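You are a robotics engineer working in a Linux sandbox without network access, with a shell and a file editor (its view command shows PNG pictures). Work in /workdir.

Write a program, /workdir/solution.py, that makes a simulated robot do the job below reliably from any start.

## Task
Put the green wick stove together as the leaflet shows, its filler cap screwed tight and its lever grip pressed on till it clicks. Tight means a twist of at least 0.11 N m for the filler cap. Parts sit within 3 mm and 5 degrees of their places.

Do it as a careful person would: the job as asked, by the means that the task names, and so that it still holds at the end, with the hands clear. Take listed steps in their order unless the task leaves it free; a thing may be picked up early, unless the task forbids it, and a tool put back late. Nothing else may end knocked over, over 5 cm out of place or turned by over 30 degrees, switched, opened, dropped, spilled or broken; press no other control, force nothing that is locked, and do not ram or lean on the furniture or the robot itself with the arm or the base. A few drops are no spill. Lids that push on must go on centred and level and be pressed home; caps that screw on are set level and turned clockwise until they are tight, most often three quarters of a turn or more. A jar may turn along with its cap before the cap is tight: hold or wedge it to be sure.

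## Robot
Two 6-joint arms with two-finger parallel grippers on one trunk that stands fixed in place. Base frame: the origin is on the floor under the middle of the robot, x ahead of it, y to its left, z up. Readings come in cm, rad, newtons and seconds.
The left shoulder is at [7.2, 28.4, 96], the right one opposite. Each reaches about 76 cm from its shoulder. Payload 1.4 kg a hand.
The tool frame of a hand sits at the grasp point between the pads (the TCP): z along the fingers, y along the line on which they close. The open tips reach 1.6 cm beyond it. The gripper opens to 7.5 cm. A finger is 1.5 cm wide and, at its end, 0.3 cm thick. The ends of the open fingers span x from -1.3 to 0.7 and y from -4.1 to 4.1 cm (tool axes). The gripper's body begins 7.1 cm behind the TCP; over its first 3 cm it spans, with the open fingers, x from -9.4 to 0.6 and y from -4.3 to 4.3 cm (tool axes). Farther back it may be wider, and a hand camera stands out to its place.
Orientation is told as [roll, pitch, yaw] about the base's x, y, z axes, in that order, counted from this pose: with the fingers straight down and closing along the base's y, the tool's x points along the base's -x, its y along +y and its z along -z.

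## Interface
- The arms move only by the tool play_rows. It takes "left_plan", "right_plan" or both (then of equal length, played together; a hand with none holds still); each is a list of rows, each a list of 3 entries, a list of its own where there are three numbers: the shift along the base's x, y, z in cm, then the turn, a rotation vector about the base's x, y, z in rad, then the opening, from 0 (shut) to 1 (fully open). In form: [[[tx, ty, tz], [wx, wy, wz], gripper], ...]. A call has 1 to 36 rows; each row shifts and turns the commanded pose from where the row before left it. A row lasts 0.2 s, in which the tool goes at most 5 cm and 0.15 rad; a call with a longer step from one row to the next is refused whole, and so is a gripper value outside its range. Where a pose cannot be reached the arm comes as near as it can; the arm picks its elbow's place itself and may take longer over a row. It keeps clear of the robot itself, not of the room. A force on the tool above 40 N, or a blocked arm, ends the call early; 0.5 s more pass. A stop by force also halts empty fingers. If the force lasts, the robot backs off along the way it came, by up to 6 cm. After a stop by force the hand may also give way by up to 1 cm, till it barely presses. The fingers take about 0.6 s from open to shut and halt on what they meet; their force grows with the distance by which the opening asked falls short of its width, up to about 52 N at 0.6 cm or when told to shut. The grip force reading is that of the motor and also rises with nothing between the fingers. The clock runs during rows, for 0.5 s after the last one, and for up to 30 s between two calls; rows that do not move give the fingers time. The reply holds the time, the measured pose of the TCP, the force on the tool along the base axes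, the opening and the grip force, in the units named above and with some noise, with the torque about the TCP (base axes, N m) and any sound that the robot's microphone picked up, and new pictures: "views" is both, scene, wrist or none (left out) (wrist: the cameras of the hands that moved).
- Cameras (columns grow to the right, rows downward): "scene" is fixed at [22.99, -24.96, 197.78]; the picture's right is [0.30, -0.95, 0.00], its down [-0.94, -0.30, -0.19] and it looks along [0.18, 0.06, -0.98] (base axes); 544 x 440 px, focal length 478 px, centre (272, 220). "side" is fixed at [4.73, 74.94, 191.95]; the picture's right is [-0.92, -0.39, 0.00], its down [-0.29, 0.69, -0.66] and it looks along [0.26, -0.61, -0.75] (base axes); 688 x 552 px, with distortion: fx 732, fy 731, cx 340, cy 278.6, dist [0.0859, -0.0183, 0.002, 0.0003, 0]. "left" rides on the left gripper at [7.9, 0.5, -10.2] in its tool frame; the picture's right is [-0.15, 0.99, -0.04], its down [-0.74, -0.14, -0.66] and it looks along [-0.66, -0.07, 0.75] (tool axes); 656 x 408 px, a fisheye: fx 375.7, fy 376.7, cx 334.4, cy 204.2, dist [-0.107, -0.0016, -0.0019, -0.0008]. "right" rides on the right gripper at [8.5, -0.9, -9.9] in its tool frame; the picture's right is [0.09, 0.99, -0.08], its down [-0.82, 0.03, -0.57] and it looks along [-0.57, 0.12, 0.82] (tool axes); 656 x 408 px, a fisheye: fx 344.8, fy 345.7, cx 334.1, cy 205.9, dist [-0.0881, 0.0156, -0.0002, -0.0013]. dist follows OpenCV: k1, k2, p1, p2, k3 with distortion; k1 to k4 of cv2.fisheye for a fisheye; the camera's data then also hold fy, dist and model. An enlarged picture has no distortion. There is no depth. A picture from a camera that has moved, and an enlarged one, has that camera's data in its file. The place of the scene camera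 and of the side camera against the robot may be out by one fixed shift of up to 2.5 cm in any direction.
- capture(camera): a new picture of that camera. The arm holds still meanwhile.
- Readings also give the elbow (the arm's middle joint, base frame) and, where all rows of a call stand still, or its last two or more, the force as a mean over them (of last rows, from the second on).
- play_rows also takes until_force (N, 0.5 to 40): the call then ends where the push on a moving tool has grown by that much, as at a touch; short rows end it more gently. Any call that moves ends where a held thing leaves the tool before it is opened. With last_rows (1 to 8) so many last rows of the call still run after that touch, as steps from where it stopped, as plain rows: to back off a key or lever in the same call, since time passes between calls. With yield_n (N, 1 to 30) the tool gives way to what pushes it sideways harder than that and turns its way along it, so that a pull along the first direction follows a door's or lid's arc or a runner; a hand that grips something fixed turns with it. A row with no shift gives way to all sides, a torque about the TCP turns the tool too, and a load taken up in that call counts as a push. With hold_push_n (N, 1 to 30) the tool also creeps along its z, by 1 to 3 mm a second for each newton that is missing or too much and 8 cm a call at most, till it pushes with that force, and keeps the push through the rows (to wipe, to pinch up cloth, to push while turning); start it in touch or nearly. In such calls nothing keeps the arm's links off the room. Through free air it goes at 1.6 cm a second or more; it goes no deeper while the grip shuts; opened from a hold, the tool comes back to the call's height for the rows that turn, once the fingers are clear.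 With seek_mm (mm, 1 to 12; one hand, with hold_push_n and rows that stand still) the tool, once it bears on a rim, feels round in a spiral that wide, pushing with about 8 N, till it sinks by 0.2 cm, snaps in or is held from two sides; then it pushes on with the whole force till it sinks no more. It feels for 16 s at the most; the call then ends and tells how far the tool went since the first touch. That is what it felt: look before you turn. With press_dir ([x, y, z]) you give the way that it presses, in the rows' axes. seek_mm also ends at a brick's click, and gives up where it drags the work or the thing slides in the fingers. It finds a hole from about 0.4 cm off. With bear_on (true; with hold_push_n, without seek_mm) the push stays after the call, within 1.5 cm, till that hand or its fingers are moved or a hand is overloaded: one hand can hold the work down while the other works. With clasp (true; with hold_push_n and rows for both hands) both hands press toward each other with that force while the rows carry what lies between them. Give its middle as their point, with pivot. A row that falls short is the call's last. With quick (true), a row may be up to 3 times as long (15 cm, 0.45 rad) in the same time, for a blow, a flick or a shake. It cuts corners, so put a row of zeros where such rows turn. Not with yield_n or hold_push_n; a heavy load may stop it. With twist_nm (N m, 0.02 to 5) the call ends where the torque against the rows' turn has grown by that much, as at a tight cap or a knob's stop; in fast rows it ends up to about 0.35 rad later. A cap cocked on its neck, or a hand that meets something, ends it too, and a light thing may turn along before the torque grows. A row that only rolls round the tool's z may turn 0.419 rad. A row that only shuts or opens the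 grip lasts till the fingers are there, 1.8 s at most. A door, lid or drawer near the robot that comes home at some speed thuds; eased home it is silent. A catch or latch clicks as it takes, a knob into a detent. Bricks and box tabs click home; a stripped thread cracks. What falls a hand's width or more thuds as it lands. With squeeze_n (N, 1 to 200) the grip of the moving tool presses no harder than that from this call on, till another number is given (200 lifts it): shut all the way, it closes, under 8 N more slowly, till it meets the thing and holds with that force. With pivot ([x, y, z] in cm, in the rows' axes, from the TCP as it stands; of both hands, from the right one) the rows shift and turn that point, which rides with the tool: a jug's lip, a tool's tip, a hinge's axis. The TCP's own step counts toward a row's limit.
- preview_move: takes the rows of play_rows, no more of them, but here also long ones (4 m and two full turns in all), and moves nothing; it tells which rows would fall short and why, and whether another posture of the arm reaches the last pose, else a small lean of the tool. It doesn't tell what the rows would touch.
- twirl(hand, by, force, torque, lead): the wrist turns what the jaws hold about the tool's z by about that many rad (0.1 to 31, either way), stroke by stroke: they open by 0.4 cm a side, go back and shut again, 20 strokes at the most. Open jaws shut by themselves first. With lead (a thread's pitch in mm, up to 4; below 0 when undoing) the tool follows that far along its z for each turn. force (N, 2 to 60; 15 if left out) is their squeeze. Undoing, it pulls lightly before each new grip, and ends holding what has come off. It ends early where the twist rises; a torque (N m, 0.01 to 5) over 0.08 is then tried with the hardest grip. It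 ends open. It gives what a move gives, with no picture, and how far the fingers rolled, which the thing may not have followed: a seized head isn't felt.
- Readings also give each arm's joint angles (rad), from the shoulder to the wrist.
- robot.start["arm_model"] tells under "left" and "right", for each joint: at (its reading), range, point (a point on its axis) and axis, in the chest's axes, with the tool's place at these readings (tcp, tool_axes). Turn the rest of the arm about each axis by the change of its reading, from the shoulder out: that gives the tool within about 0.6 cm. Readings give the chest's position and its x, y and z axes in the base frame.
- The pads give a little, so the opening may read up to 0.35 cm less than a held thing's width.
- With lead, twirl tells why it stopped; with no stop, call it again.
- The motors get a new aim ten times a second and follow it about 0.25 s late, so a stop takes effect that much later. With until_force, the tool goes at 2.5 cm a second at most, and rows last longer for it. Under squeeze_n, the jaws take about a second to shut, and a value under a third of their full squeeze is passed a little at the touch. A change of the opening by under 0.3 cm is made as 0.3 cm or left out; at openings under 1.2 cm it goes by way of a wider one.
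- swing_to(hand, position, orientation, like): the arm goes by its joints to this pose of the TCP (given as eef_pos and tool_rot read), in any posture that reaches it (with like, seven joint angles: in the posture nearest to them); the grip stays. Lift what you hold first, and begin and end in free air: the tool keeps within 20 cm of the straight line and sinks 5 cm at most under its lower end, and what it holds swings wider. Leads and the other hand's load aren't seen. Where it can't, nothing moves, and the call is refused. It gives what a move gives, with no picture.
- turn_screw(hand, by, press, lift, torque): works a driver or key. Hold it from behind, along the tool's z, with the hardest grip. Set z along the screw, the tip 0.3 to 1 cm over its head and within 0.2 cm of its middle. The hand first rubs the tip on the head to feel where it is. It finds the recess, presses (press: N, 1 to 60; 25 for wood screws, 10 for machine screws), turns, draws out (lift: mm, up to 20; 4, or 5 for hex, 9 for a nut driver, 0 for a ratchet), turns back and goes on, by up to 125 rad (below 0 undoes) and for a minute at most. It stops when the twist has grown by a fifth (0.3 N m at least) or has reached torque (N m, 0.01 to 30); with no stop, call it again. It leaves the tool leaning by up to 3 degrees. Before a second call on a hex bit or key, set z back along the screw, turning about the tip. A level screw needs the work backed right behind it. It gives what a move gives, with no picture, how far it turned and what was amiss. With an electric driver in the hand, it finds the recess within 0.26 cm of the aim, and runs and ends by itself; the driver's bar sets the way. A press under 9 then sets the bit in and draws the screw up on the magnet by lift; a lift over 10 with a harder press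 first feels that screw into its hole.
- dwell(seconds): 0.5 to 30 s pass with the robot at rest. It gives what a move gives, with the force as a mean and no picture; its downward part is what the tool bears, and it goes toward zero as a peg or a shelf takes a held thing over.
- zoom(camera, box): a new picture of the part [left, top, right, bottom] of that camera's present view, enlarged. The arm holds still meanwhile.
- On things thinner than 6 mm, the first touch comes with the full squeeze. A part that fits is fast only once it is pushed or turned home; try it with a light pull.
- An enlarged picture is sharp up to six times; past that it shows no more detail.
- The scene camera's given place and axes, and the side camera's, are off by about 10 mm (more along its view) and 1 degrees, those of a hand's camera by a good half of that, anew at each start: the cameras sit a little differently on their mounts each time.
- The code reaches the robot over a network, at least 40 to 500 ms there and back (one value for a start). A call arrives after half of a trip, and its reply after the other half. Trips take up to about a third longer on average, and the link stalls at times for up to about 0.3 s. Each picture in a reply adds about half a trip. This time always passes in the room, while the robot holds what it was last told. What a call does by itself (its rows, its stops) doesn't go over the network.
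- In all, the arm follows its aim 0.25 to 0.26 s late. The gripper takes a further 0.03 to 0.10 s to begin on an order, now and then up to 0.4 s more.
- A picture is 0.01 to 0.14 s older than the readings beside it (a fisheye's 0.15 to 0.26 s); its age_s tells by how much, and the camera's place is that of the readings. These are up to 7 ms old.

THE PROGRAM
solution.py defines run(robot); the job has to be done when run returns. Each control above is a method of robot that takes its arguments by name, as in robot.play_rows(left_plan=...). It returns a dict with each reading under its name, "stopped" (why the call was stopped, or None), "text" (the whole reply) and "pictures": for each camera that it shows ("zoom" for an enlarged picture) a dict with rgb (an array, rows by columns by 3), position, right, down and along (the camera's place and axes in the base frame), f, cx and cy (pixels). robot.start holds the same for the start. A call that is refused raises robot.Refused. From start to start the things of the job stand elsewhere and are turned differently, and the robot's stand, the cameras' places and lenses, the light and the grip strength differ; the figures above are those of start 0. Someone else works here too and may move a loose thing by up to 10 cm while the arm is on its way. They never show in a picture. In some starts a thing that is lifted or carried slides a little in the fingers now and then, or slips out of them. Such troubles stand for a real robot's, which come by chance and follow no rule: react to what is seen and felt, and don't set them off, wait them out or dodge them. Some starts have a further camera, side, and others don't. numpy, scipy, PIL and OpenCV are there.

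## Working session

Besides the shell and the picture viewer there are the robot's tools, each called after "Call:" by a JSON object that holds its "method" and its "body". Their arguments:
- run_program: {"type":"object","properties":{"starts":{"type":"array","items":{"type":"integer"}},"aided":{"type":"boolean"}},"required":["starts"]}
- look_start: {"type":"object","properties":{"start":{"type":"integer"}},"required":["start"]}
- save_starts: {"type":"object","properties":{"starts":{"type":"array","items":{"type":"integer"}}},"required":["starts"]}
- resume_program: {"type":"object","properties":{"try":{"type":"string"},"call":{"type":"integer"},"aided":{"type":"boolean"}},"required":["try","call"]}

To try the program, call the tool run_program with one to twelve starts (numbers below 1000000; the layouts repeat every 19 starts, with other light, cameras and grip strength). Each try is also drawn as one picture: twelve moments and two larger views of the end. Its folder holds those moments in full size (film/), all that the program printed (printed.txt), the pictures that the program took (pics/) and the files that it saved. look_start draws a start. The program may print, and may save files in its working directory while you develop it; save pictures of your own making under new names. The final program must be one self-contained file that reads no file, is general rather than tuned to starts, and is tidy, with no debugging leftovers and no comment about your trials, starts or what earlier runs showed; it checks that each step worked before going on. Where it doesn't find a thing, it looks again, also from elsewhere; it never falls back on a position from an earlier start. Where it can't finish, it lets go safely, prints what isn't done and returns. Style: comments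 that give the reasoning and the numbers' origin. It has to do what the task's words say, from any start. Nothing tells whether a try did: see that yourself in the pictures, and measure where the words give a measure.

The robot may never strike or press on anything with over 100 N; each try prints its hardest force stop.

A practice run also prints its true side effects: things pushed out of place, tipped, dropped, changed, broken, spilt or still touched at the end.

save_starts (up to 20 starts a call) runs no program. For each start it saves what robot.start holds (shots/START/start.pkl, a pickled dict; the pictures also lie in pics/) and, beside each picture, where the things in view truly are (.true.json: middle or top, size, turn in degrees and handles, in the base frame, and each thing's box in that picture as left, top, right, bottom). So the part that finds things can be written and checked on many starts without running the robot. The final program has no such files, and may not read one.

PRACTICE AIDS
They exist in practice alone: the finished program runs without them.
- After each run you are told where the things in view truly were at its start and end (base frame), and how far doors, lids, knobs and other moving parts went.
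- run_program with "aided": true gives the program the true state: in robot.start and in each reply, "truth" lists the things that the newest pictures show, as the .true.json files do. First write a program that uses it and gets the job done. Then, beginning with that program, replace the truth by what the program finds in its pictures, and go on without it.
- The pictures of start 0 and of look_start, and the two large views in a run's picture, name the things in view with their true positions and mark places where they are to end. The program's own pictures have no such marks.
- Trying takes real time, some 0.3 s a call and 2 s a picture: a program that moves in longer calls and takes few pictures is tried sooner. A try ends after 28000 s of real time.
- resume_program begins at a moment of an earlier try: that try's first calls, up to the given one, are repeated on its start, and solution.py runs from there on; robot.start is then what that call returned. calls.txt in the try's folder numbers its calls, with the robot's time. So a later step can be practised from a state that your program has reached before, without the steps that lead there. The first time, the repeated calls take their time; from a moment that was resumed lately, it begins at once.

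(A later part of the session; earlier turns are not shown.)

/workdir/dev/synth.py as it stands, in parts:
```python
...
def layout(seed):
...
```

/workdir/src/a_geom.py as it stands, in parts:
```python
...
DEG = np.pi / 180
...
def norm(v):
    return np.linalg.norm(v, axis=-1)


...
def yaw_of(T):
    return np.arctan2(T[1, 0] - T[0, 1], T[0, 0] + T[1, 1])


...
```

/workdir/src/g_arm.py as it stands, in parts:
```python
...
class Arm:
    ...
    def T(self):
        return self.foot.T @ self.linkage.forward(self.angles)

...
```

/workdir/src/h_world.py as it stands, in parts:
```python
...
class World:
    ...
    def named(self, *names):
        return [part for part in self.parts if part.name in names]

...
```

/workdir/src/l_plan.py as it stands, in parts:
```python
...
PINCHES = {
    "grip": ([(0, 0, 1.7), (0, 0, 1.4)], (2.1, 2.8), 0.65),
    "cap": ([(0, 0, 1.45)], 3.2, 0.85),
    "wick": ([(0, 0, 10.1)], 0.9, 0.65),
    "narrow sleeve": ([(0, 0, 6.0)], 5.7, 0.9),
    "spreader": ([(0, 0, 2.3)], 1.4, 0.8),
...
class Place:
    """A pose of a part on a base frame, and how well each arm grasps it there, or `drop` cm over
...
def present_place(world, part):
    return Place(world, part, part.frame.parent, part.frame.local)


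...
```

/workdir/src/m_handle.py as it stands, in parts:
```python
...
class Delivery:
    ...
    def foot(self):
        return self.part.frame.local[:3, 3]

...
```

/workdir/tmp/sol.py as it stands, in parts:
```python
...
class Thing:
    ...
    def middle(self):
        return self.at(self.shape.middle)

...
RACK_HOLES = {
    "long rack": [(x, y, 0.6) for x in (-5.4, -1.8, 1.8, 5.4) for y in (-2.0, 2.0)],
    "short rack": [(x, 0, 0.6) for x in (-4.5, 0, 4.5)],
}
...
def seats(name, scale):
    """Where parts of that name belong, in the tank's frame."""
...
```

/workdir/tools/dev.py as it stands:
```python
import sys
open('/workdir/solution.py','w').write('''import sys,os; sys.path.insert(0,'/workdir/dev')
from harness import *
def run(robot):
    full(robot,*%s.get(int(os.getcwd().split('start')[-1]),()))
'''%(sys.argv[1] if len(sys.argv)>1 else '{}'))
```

```bash
cd /workdir; cat tools/mont.py; P=runs/036_start104/pics; python tools/mont.py tmp/m.png 5 0.42 $P/{2357,2358,2361,2363,2364,2365,2366,2369,2372,2374,2375,2376,2377,2380,2381,2382,2383,2385,2386,2387}_zoom.png 2>&1 | tail -1 || true; ls $P/23[3-7]*.png | sed 's/.*\///' | tr '\n' ' '
```

```text
import sys, cv2, numpy as np
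def mont(files, out, cols=2, scale=1.0):
    ims=[cv2.imread(f) if isinstance(f,str) else f for f in files]
    ims=[cv2.resize(i,None,fx=scale,fy=scale,interpolation=cv2.INTER_AREA if scale<1 else cv2.INTER_CUBIC) for i in ims]
    h=max(i.shape[0] for i in ims); w=max(i.shape[1] for i in ims)
    rows=(len(ims)+cols-1)//cols
    o=np.zeros((rows*h,cols*w,3),np.uint8)
    for k,i in enumerate(ims):
        i=i.copy()
        if isinstance(files[k],str):
            cv2.putText(i,'/'.join(files[k].split('/')[-3::2])[-26:-4],(3,12),cv2.FONT_HERSHEY_SIMPLEX,0.4,(255,0,255),1)
        o[k//cols*h:k//cols*h+i.shape[0],k%cols*w:k%cols*w+i.shape[1]]=i
    cv2.imwrite(out,o)
if __name__=='__main__':
    mont(sys.argv[4:],sys.argv[1],int(sys.argv[2]),float(sys.argv[3]))

2330_zoom.png 2331_zoom.png 2332_zoom.png 2333_zoom.png 2334_zoom.png 2335_zoom.png 2336_zoom.png 2337_zoom.png 2338_zoom.png 2339_zoom.png 2340_zoom.png 2341_zoom.png 2342_zoom.png 2343_zoom.png 2344_zoom.png 2345_zoom.png 2346_zoom.png 2347_zoom.png 2348_zoom.png 2349_zoom.png 2350_zoom.png 2352_zoom.png 2353_zoom.png 2354_zoom.png 2355_zoom.png 2356_zoom.png 2357_zoom.png 2358_zoom.png 2359_zoom.png 235_zoom.png 2360_zoom.png 2362_zoom.png 2363_zoom.png 2364_zoom.png 2365_zoom.png 2367_zoom.png 2368_zoom.png 2369_zoom.png 236_zoom.png 2372_zoom.png 2374_zoom.png 2375_zoom.png 2376_zoom.png 2377_zoom.png 237_zoom.png 
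```

```bash
cd /workdir; P=runs/036_start104/pics; python tools/mont.py tmp/m.png 5 0.42 $P/{2350,2352,2353,2354,2357,2358,2359,2360,2362,2363,2364,2365,2367,2368,2369,2372,2374,2375,2376,2377}_zoom.png
```

```text
(no output)
```

View /workdir/tmp/m.png

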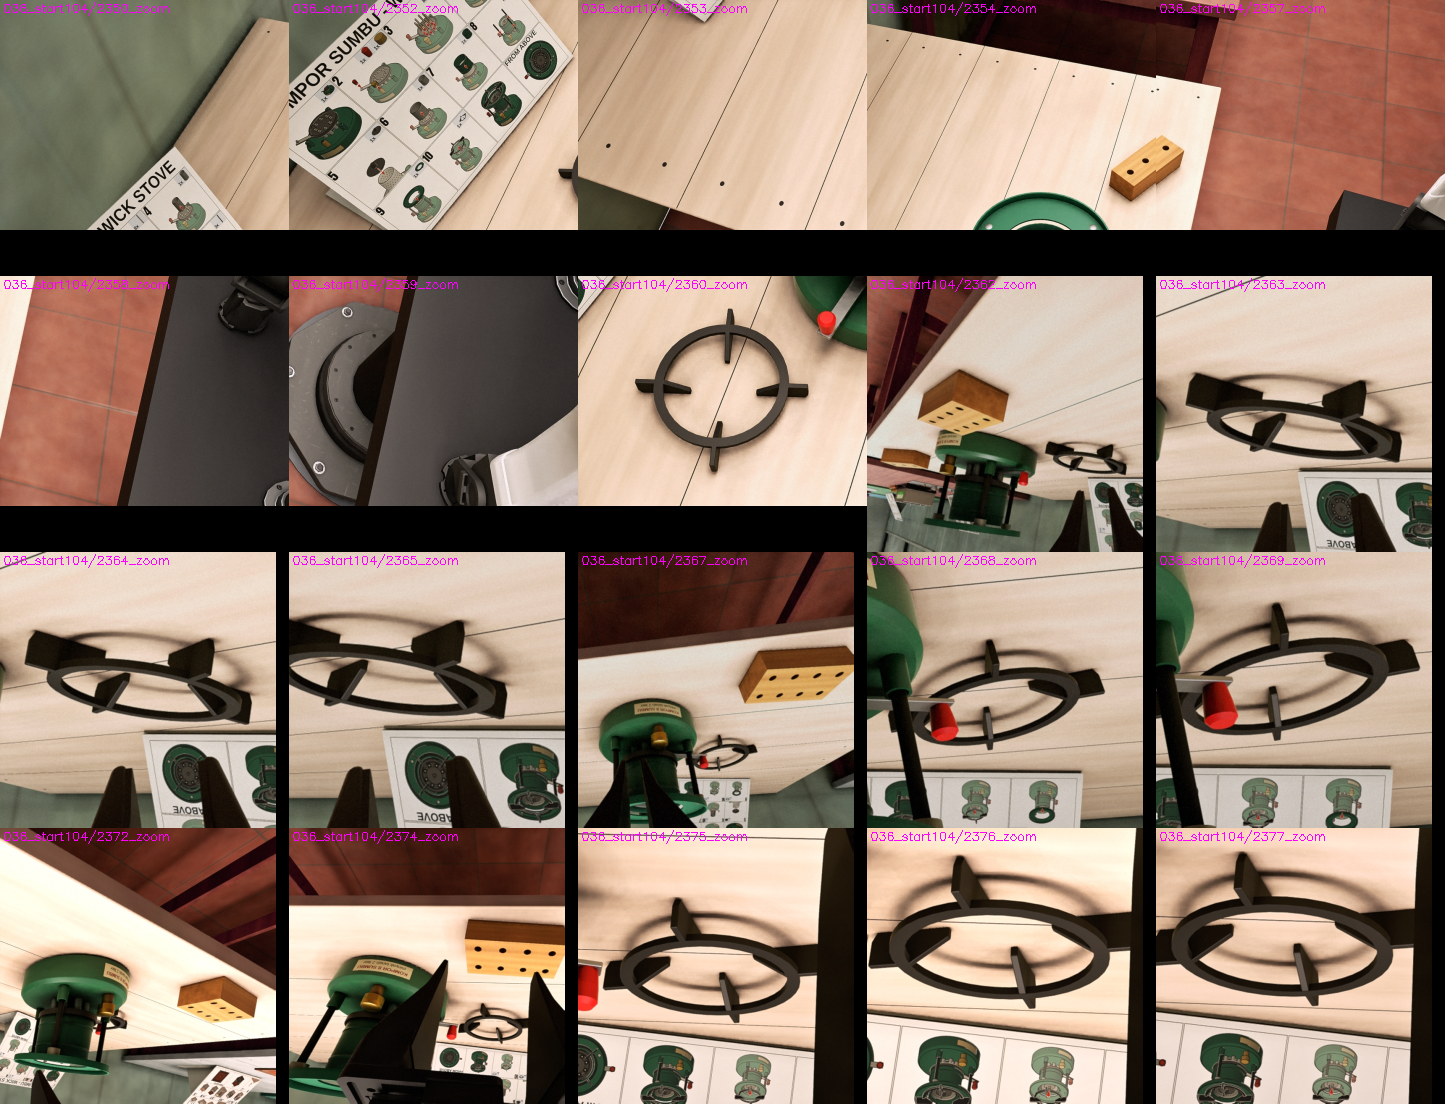

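```bash
cd /workdir; P=runs/036_start100/pics; tail -75 runs/036_start100/calls.txt | awk '{printf "%s:%s ", $1, substr($4,1,1)}'; echo; ls $P/*.png | sed 's/.*\///' | sort -n | tail -32 | tr '\n' ' '; F=$(ls $P/*.png | sed 's/.*\///' | sort -n | tail -12 | head -8 | sed "s|^|$P/|"); python tools/mont.py tmp/m.png 4 0.5 $F; grep -h -B6 -E "left the tool" runs/03[1-5]_*/log.txt | grep -vE " see|VOTE|CHECK" | cut -c1-130 | head -20
```

```text
143:z 144:z 145:z 146:z 147:z 148:p 149:z 150:z 151:z 152:z 153:p 154:p 155:p 156:p 157:p 158:p 159:z 160:z 161:z 162:z 163:z 164:z 165:z 166:z 167:z 168:z 169:z 170:z 171:z 172:p 173:p 174:z 175:z 176:z 177:z 178:p 179:p 180:p 181:p 182:p 183:p 184:z 185:p 186:p 187:p 188:p 189:z 190:p 191:p 192:p 193:p 194:z 195:p 196:p 197:p 198:p 199:z 200:p 201:p 202:p 203:p 204:z 205:p 206:p 207:p 208:p 209:z 210:p 211:p 212:p 213:p 214:p 215:p 216:p 217:p 
166_zoom.png 167_zoom.png 168_zoom.png 169_zoom.png 170_zoom.png 172_zoom.png 173_zoom.png 174_zoom.png 175_zoom.png 184_zoom.png 185_zoom.png 186_zoom.png 187_zoom.png 188_zoom.png 189_zoom.png 190_zoom.png 191_zoom.png 192_zoom.png 193_zoom.png 194_zoom.png 195_zoom.png 196_zoom.png 200_zoom.png 201_zoom.png 202_zoom.png 203_zoom.png 211_zoom.png 216_zoom.png 221_zoom.png 227_zoom.png 232_zoom.png 237_zoom.png 744   check 0.38 h 11.46 gap 0.48
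745 TEXT play_rows stopped in row 3 (left hand): the held thing left the tool; the commanded pose is now the measured one heard: t
745 TROUBLE stopped in row 3 (left hand): the held thing left the tool; the commanded pose is now the measured one @ carry2:70 car
--
1148 TEXT play_rows stopped in row 3 (right hand): the held thing left the tool; the commanded pose is now the measured one stoppe
1148 TROUBLE stopped in row 3 (right hand): the held thing left the tool; the commanded pose is now the measured one @ carry2:70 c
--
27 TEXT play_rows stopped in row 3 (right hand): the held thing left the tool; the commanded pose is now the measured one stopped 
27 TROUBLE stopped in row 3 (right hand): the held thing left the tool; the commanded pose is now the measured one @ carry2:77 car
--
1267 TEXT play_rows stopped in row 10 (right hand): the held thing left the tool; the commanded pose is now the measured one heard
1267 TROUBLE stopped in row 10 (right hand): the held thing left the tool; the commanded pose is now the measured one @ carry2:77 
```

View /workdir/tmp/m.png

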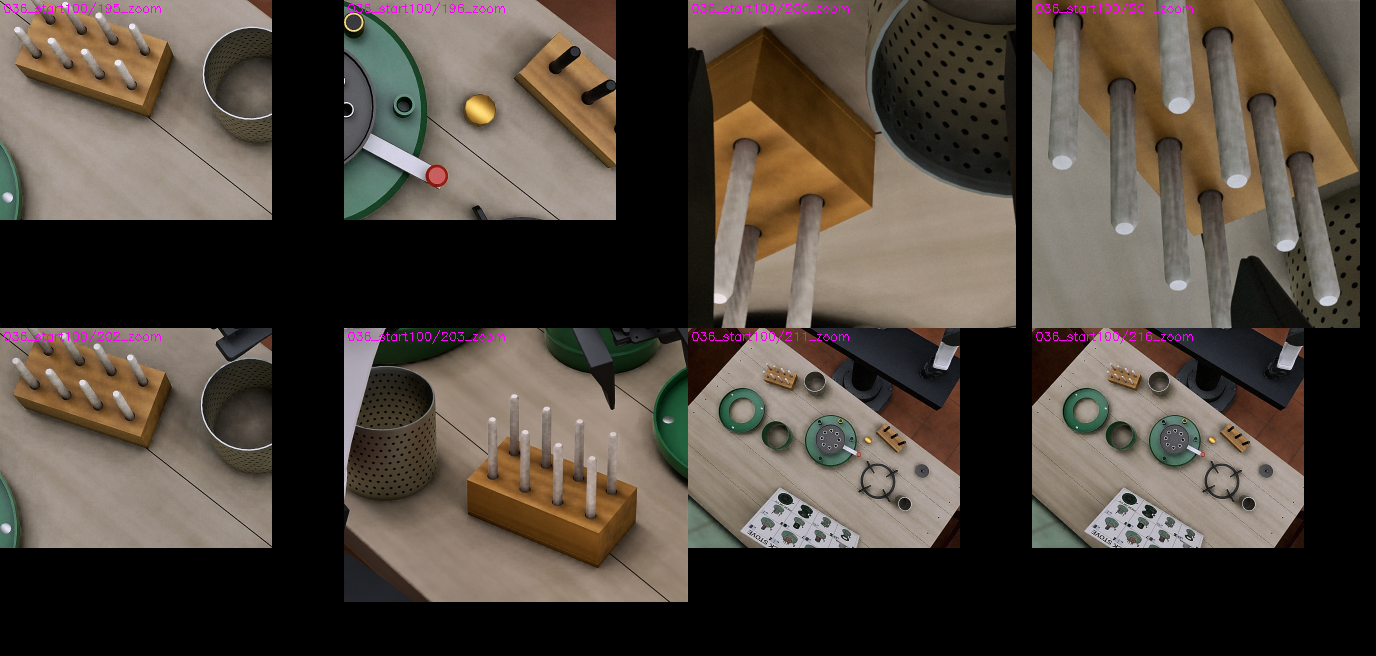

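```bash
cd /workdir; python tools/dev.py '{100:(None,("grip","cap"))}'
```

```text
(no output)
```

Call:
{"method": "run_program", "body": {"starts": [100]}}

```text
start 100: the program ran to its end; ended at 368 s after 224 calls; force stops 0; side effects: none; picture: runs/037_start100/film.png
truly, at the start (base frame, cm): stove tank middle [53.8, 11.6, 78.3], turned -85.0 degrees; stove wick middle [45.0, -32.0, 79.2], turned 81.0 degrees; stove wick middle [44.1, -28.6, 79.2], turned 80.0 degrees; stove wick middle [43.3, -25.1, 79.2], turned -158.0 degrees; stove wick middle [42.4, -21.7, 79.2], turned 31.0 degrees; stove wick middle [41.2, -33.0, 79.2], turned 0.0 degrees; stove wick middle [40.3, -29.6, 79.2], turned 18.0 degrees; stove wick middle [39.4, -26.1, 79.2], turned -27.0 degrees; stove wick middle [38.5, -22.7, 79.2], turned -14.0 degrees; narrow burner sleeve middle [59.7, 51.8, 77.2], turned -49.0 degrees; wide burner sleeve middle [35.5, -10.8, 77.7], turned -118.0 degrees; heat shield middle [65.6, -11.4, 78.2], turned -94.0 degrees; flame spreader middle [42.5, 52.9, 74.6], turned 121.0 degrees; stove post middle [36.7, 28.4, 81.0], turned 110.0 degrees; stove post middle [37.5, 32.8, 81.0], turned 92.0 degrees; stove post middle [38.4, 37.2, 81.0], turned -143.0 degrees
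truly, at the end (base frame, cm): stove tank middle [53.8, 11.6, 78.3], turned -85.0 degrees; stove wick middle [45.0, -32.0, 79.2], turned 81.0 degrees; stove wick middle [44.1, -28.6, 79.2], turned 80.0 degrees; stove wick middle [43.3, -25.1, 79.2], turned -158.0 degrees; stove wick middle [42.4, -21.7, 79.2], turned 31.0 degrees; stove wick middle [41.2, -33.0, 79.2], turned 0.0 degrees; stove wick middle [40.3, -29.6, 79.2], turned 18.0 degrees; stove wick middle [39.4, -26.1, 79.2], turned -27.0 degrees; stove wick middle [38.5, -22.7, 79.2], turned -14.0 degrees; narrow burner sleeve middle [59.7, 51.8, 77.2], turned -49.0 degrees; wide burner sleeve middle [35.5, -10.8, 77.7], turned -118.0 degrees; heat shield middle [65.6, -11.4, 78.2], turned -94.0 degrees; flame spreader middle [42.5, 52.9, 74.6], turned 121.0 degrees; stove post middle [36.7, 28.4, 81.0], turned 110.0 degrees; stove post middle [37.5, 32.8, 81.0], turned 92.0 degrees; stove post middle [38.4, 37.2, 81.0], turned -143.0 degrees
grip: the jaws missed the cap
The grip has clicked at 15 N.
cap: no hand can get the cap to a place
cap: no hand can get the cap to a place
cap: no hand can get the cap to a place
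cap: no hand can get the cap to a place
cap: no hand can get the cap to a place
cap: no hand can get the cap to a place
cap: no hand can get the cap to a place
cap: no hand can get the cap to a place
Stopped: the cap can't be put in. Not done: cap.
```

```bash
cd /workdir; grep -n "SPOT.*cap" runs/037_start100/log.txt; awk '/===== cap/{f=1} f' runs/037_start100/log.txt | grep -vE "bear|CHECKPOINT" | sed 's/  */ /g' | cut -c1-150 | awk '/TROUBLE/{f=1} f' | head -40
```

```text
24:43 SPOT scene cap 0.83 [36.53 22.21 74.02] up 1.0
100:119 SPOT scene cap 0.85 [ 43.97 -19.92  74.92] up 0.0
99 TROUBLE the jaws missed the cap @ carry2:77 carry:24 pick:146 hold2:93 take_hold:46 gaps [2.08, 7.49]
119 SPOT scene cap 0.85 [ 43.97 -19.92 74.92] up 0.0
125 see left cap None
125 see right cap None
125 see#54 scene cap True sup 1.10 n43 sh0.60 step [-0.08 -0.4 0.02] [-1.71 6.84 1.89] sw -0.019 LOOSE
125 see side cap None
125 see right cap None
125 see#57 scene cap True sup 1.10 n43 sh0.60 step [-0.08 -0.4 0.02] [-1.71 6.84 1.89] sw -0.019 LOOSE
125 see side cap None
125 see left cap None
125 see#60 scene cap True sup 1.10 n43 sh0.60 step [-0.08 -0.4 0.02] [-1.71 6.84 1.89] sw -0.019 LOOSE
125 see side cap None
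125 see left cap None
125 see right cap None
125 see side cap None
125 see left cap None
125 see right cap None
125 see#67 scene cap True sup 1.10 n43 sh0.60 step [-0.08 -0.4 0.02] [-1.71 6.84 1.89] sw -0.019 LOOSE
125 see left cap None
125 see right cap None
125 see#70 scene cap True sup 1.10 n42 sh0.58 step [-0.03 -0.4 0. ] [-0. -0. 2.93] sw -0.009 
125 see side cap None
125 VOTE cap True [-0.02 -0.29 0. ] [ 0. -0. 2.96] [0.6, 0.6, 1.13, 0.6]
125 EXAMINE cap True [ 43.97 -19.92 74.92]
125 ===== grip left q 1.07 pinch 0 tilt -52 [36.26 14.55 74.1 ] [52.43 24.4 80.16] SEAT cpu 113
134 see#72 left tank True sup 0.79 n519 sh0.45 step [ 0.04 -0.01 0.01] [-0.05 -0.02 -0.09] sw -0.013 
134 see#73 right tank True sup 0.86 n600 sh0.58 step [ 0.05 -0.01 -0.01] [-0.1 -0.11 -0.03] sw -0.000 
134 see#74 scene tank True sup 0.94 n600 sh0.74 step [-0. 0. 0.01] [0.02 0.01 0.01] sw 0.018 
134 see#75 side tank False sup 0.45 n176 sh0.15 step [-0.11 -0.13 0.12] [-0.07 -0.04 0.12] sw -0.009 
134 see#76 right tank True sup 0.87 n600 sh0.58 step [ 0.05 0. -0.02] [-0.1 -0.1 -0.04] sw 0.003 
134 see#77 scene tank True sup 0.94 n600 sh0.75 step [-0. 0. 0.02] [0.02 0.01 0.02] sw 0.018 
134 see#78 side tank False sup 0.44 n178 sh0.15 step [-0.15 -0.18 0.16] [-0.1 -0.03 0.16] sw -0.010 
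134 see#79 left tank True sup 0.79 n520 sh0.45 step [ 0.04 -0. 0.02] [-0.04 -0.03 -0.05] sw -0.014 
134 see#80 scene tank True sup 0.94 n600 sh0.74 step [-0. 0. 0.01] [0.02 0.01 0.02] sw 0.019 
134 see#81 side tank False sup 0.45 n173 sh0.14 step [-0.16 -0.2 0.18] [-0.09 -0. 0.24] sw -0.009 
134 see#82 left tank True sup 0.80 n526 sh0.46 step [ 0.04 -0.01 0.01] [-0.05 -0.02 -0.09] sw -0.014 
134 see#83 right tank True sup 0.88 n600 sh0.58 step [ 0.04 -0.02 -0.01] [-0.09 -0.1 -0.02] sw 0.004 
134 see#84 side tank False sup 0.46 n170 sh0.14 step [-0.16 -0.2 0.18] [-0.09 0. 0.27] sw -0.010 
134 see#85 left tank True sup 0.79 n519 sh0.45 step [ 0.04 -0.01 0.01] [-0.05 -0.02 -0.09] sw -0.013 
134 see#86 right tank True sup 0.86 n600 sh0.58 step [ 0.05 -0.01 -0.01] [-0.1 -0.11 -0.03] sw -0.000 
```

```bash
cd /workdir; awk '$1>=84 && $1<=99' runs/037_start100/log.txt | grep -E "see|=====|VOTE|settle" | sed 's/  */ /g' | cut -c1-130 | head -20; python - <<'E'
import cv2,numpy as np
a=cv2.imread('/workdir/runs/037_start100/s0054.jpg'); print(a.shape)
b=cv2.imread('/workdir/runs/036_start100/pics/196_zoom.png')
cv2.imwrite('/workdir/tmp/m.png',np.hstack([cv2.resize(i[120:320,172:372],None,fx=2.5,fy=2.5) for i in(a,b)]))
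E
```

```text
93 see#32 left cap False sup 0.50 n95 sh0.68 step [-0.06 0.65 -0. ] [0.02 0.01 0.01] sw 0.001 
93 see#33 right cap True sup 0.77 n25 sh0.78 step [-0.78 -0.62 -0.15] [-0.19 0.12 0.03] sw 0.001 LOOSE
93 see scene cap None
93 see side cap None
93 see#36 right cap True sup 0.77 n25 sh0.78 step [-0.78 -0.62 -0.15] [-0.19 0.12 0.03] sw 0.001 LOOSE
93 see scene cap None
93 see side cap None
93 see#39 left cap False sup 0.49 n97 sh0.70 step [0.59 1.1 0.02] [ 0.06 -0.04 0.13] sw -0.004 
93 see scene cap None
93 see side cap None
93 see#42 left cap False sup 0.50 n95 sh0.68 step [-0.06 0.65 -0. ] [0.02 0.01 0.01] sw 0.001 
93 see#43 right cap True sup 0.77 n25 sh0.78 step [-0.78 -0.62 -0.15] [-0.19 0.12 0.03] sw 0.001 LOOSE
93 see side cap None
93 see#45 left cap False sup 0.50 n95 sh0.68 step [-0.06 0.65 -0. ] [0.02 0.01 0.01] sw 0.001 
93 see#46 right cap True sup 0.77 n25 sh0.78 step [-0.78 -0.62 -0.15] [-0.19 0.12 0.03] sw 0.001 LOOSE
93 see scene cap None
93 see#48 left cap False sup 0.24 n110 sh0.77 step [-0.03 -0.01 0. ] [-0. 0.03 -0.01] sw 0.008 
93 see#49 right cap True sup 0.59 n24 sh0.75 step [-0.02 0.05 0.01] [0.04 0.01 0.02] sw -0.015 
93 see scene cap None
93 see side cap None
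(440, 544, 3)
```

View /workdir/tmp/m.png

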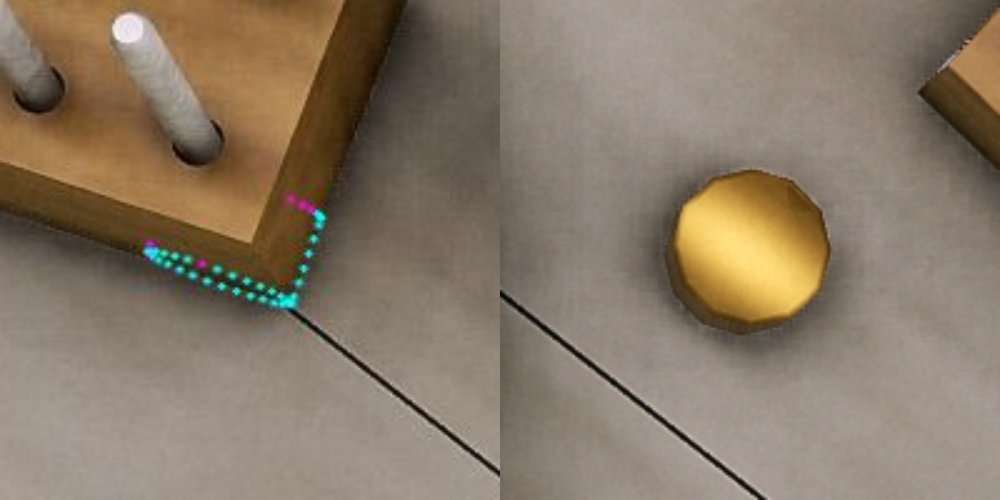

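```bash
cd /workdir/dev
cat > x8.py <<'E'
from synth import *
for s in (19,93,103):
    r,w=layout(s); p=w.named('stand')[0]
    for o in list(w.parts):
        if o.name in PINCHES and o is not p: w.parts.remove(o)
    print(s,p.middle,round(yaw_of(p.T)/DEG),'tank',w.tank.T[:3,3],'racks',[k.middle[:2] for k in w.named(*RACK_HOLES)],[round(norm(p.middle[:2]-a.linkage.foot[:2,3]),1) for a in w.arms],'src',present_place(w,p).serves.max(),'seat',Place(w,p,w.tank.frame,seats('stand',w.scale)[0]).serves.max())
    for k in w.named(*RACK_HOLES): w.parts.remove(k)
    print('  without racks',present_place(w,p).serves.max())
E
python x8.py; grep -v "^The " ../tmp/synth1.txt | grep -oE "[a-z]{3}:[lr]>?D?/0\.[012][0-9]" | sort | uniq -c | awk '{printf "%s x%s  ", $2,$1}'
```

```text
19 [ 71.88 -52.38  75.7 ] -21 tank [ 54.62 -10.48  74.41] racks [array([30.17, 22.93]), array([ 30.17, -69.75])] [np.float64(105.5), np.float64(69.6)] src 0.0 seat 1.0475809533822742
  without racks 0.0
93 [ 58.64 -73.27  75.21] 157 tank [ 42.87 -21.66  73.93] racks [array([ 31.8 , -49.17]), array([ 46.38, -53.64])] [np.float64(115.9), np.float64(68.1)] src 0.0 seat 1.06062895030402
  without racks 0.5058679667703255
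103 [ 69.48 -55.    75.31] 65 tank [57.62  4.42 74.03] racks [array([ 29.18, -54.3 ]), array([32.67, 26.32])] [np.float64(106.1), np.float64(68.2)] src 0.0 seat 1.0245601015143782
  without racks 0.0
gri:l>/0.20 x1  gri:l>/0.23 x1  gri:l>/0.26 x1  gri:l>/0.28 x1  gri:r/0.27 x1  gri:r>/0.05 x1  gri:r>/0.18 x1  gri:r>/0.24 x1  gri:r>/0.25 x1  shi:r>/0.10 x2  shi:r>/0.11 x4  shi:r>/0.29 x1  sta:l/0.26 x1  sta:l>/0.24 x1  sta:l>/0.27 x1  sta:r>/0.26 x1  wic:l>/0.17 x1  wic:r/0.28 x1  wid:l>/0.10 x1  wid:r>/0.18 x1  
```

```bash
cd /workdir; ls; wc -l src/*
```

```text
dev
exp
old
pics
runs
shots
solution.py
src
start0
tmp
tools
      8 src/HEAD.txt
      0 src/__pycache__
    101 src/a_geom.py
    242 src/b_shape.py
     79 src/c_belief.py
    191 src/d_view.py
     89 src/e_kin.py
    104 src/f_parts.py
    188 src/g_arm.py
    238 src/h_world.py
    155 src/i_hunt.py
    167 src/j_route.py
    236 src/k_survey.py
    272 src/l_plan.py
    421 src/m_handle.py
    129 src/n_job.py
   2620 total
```

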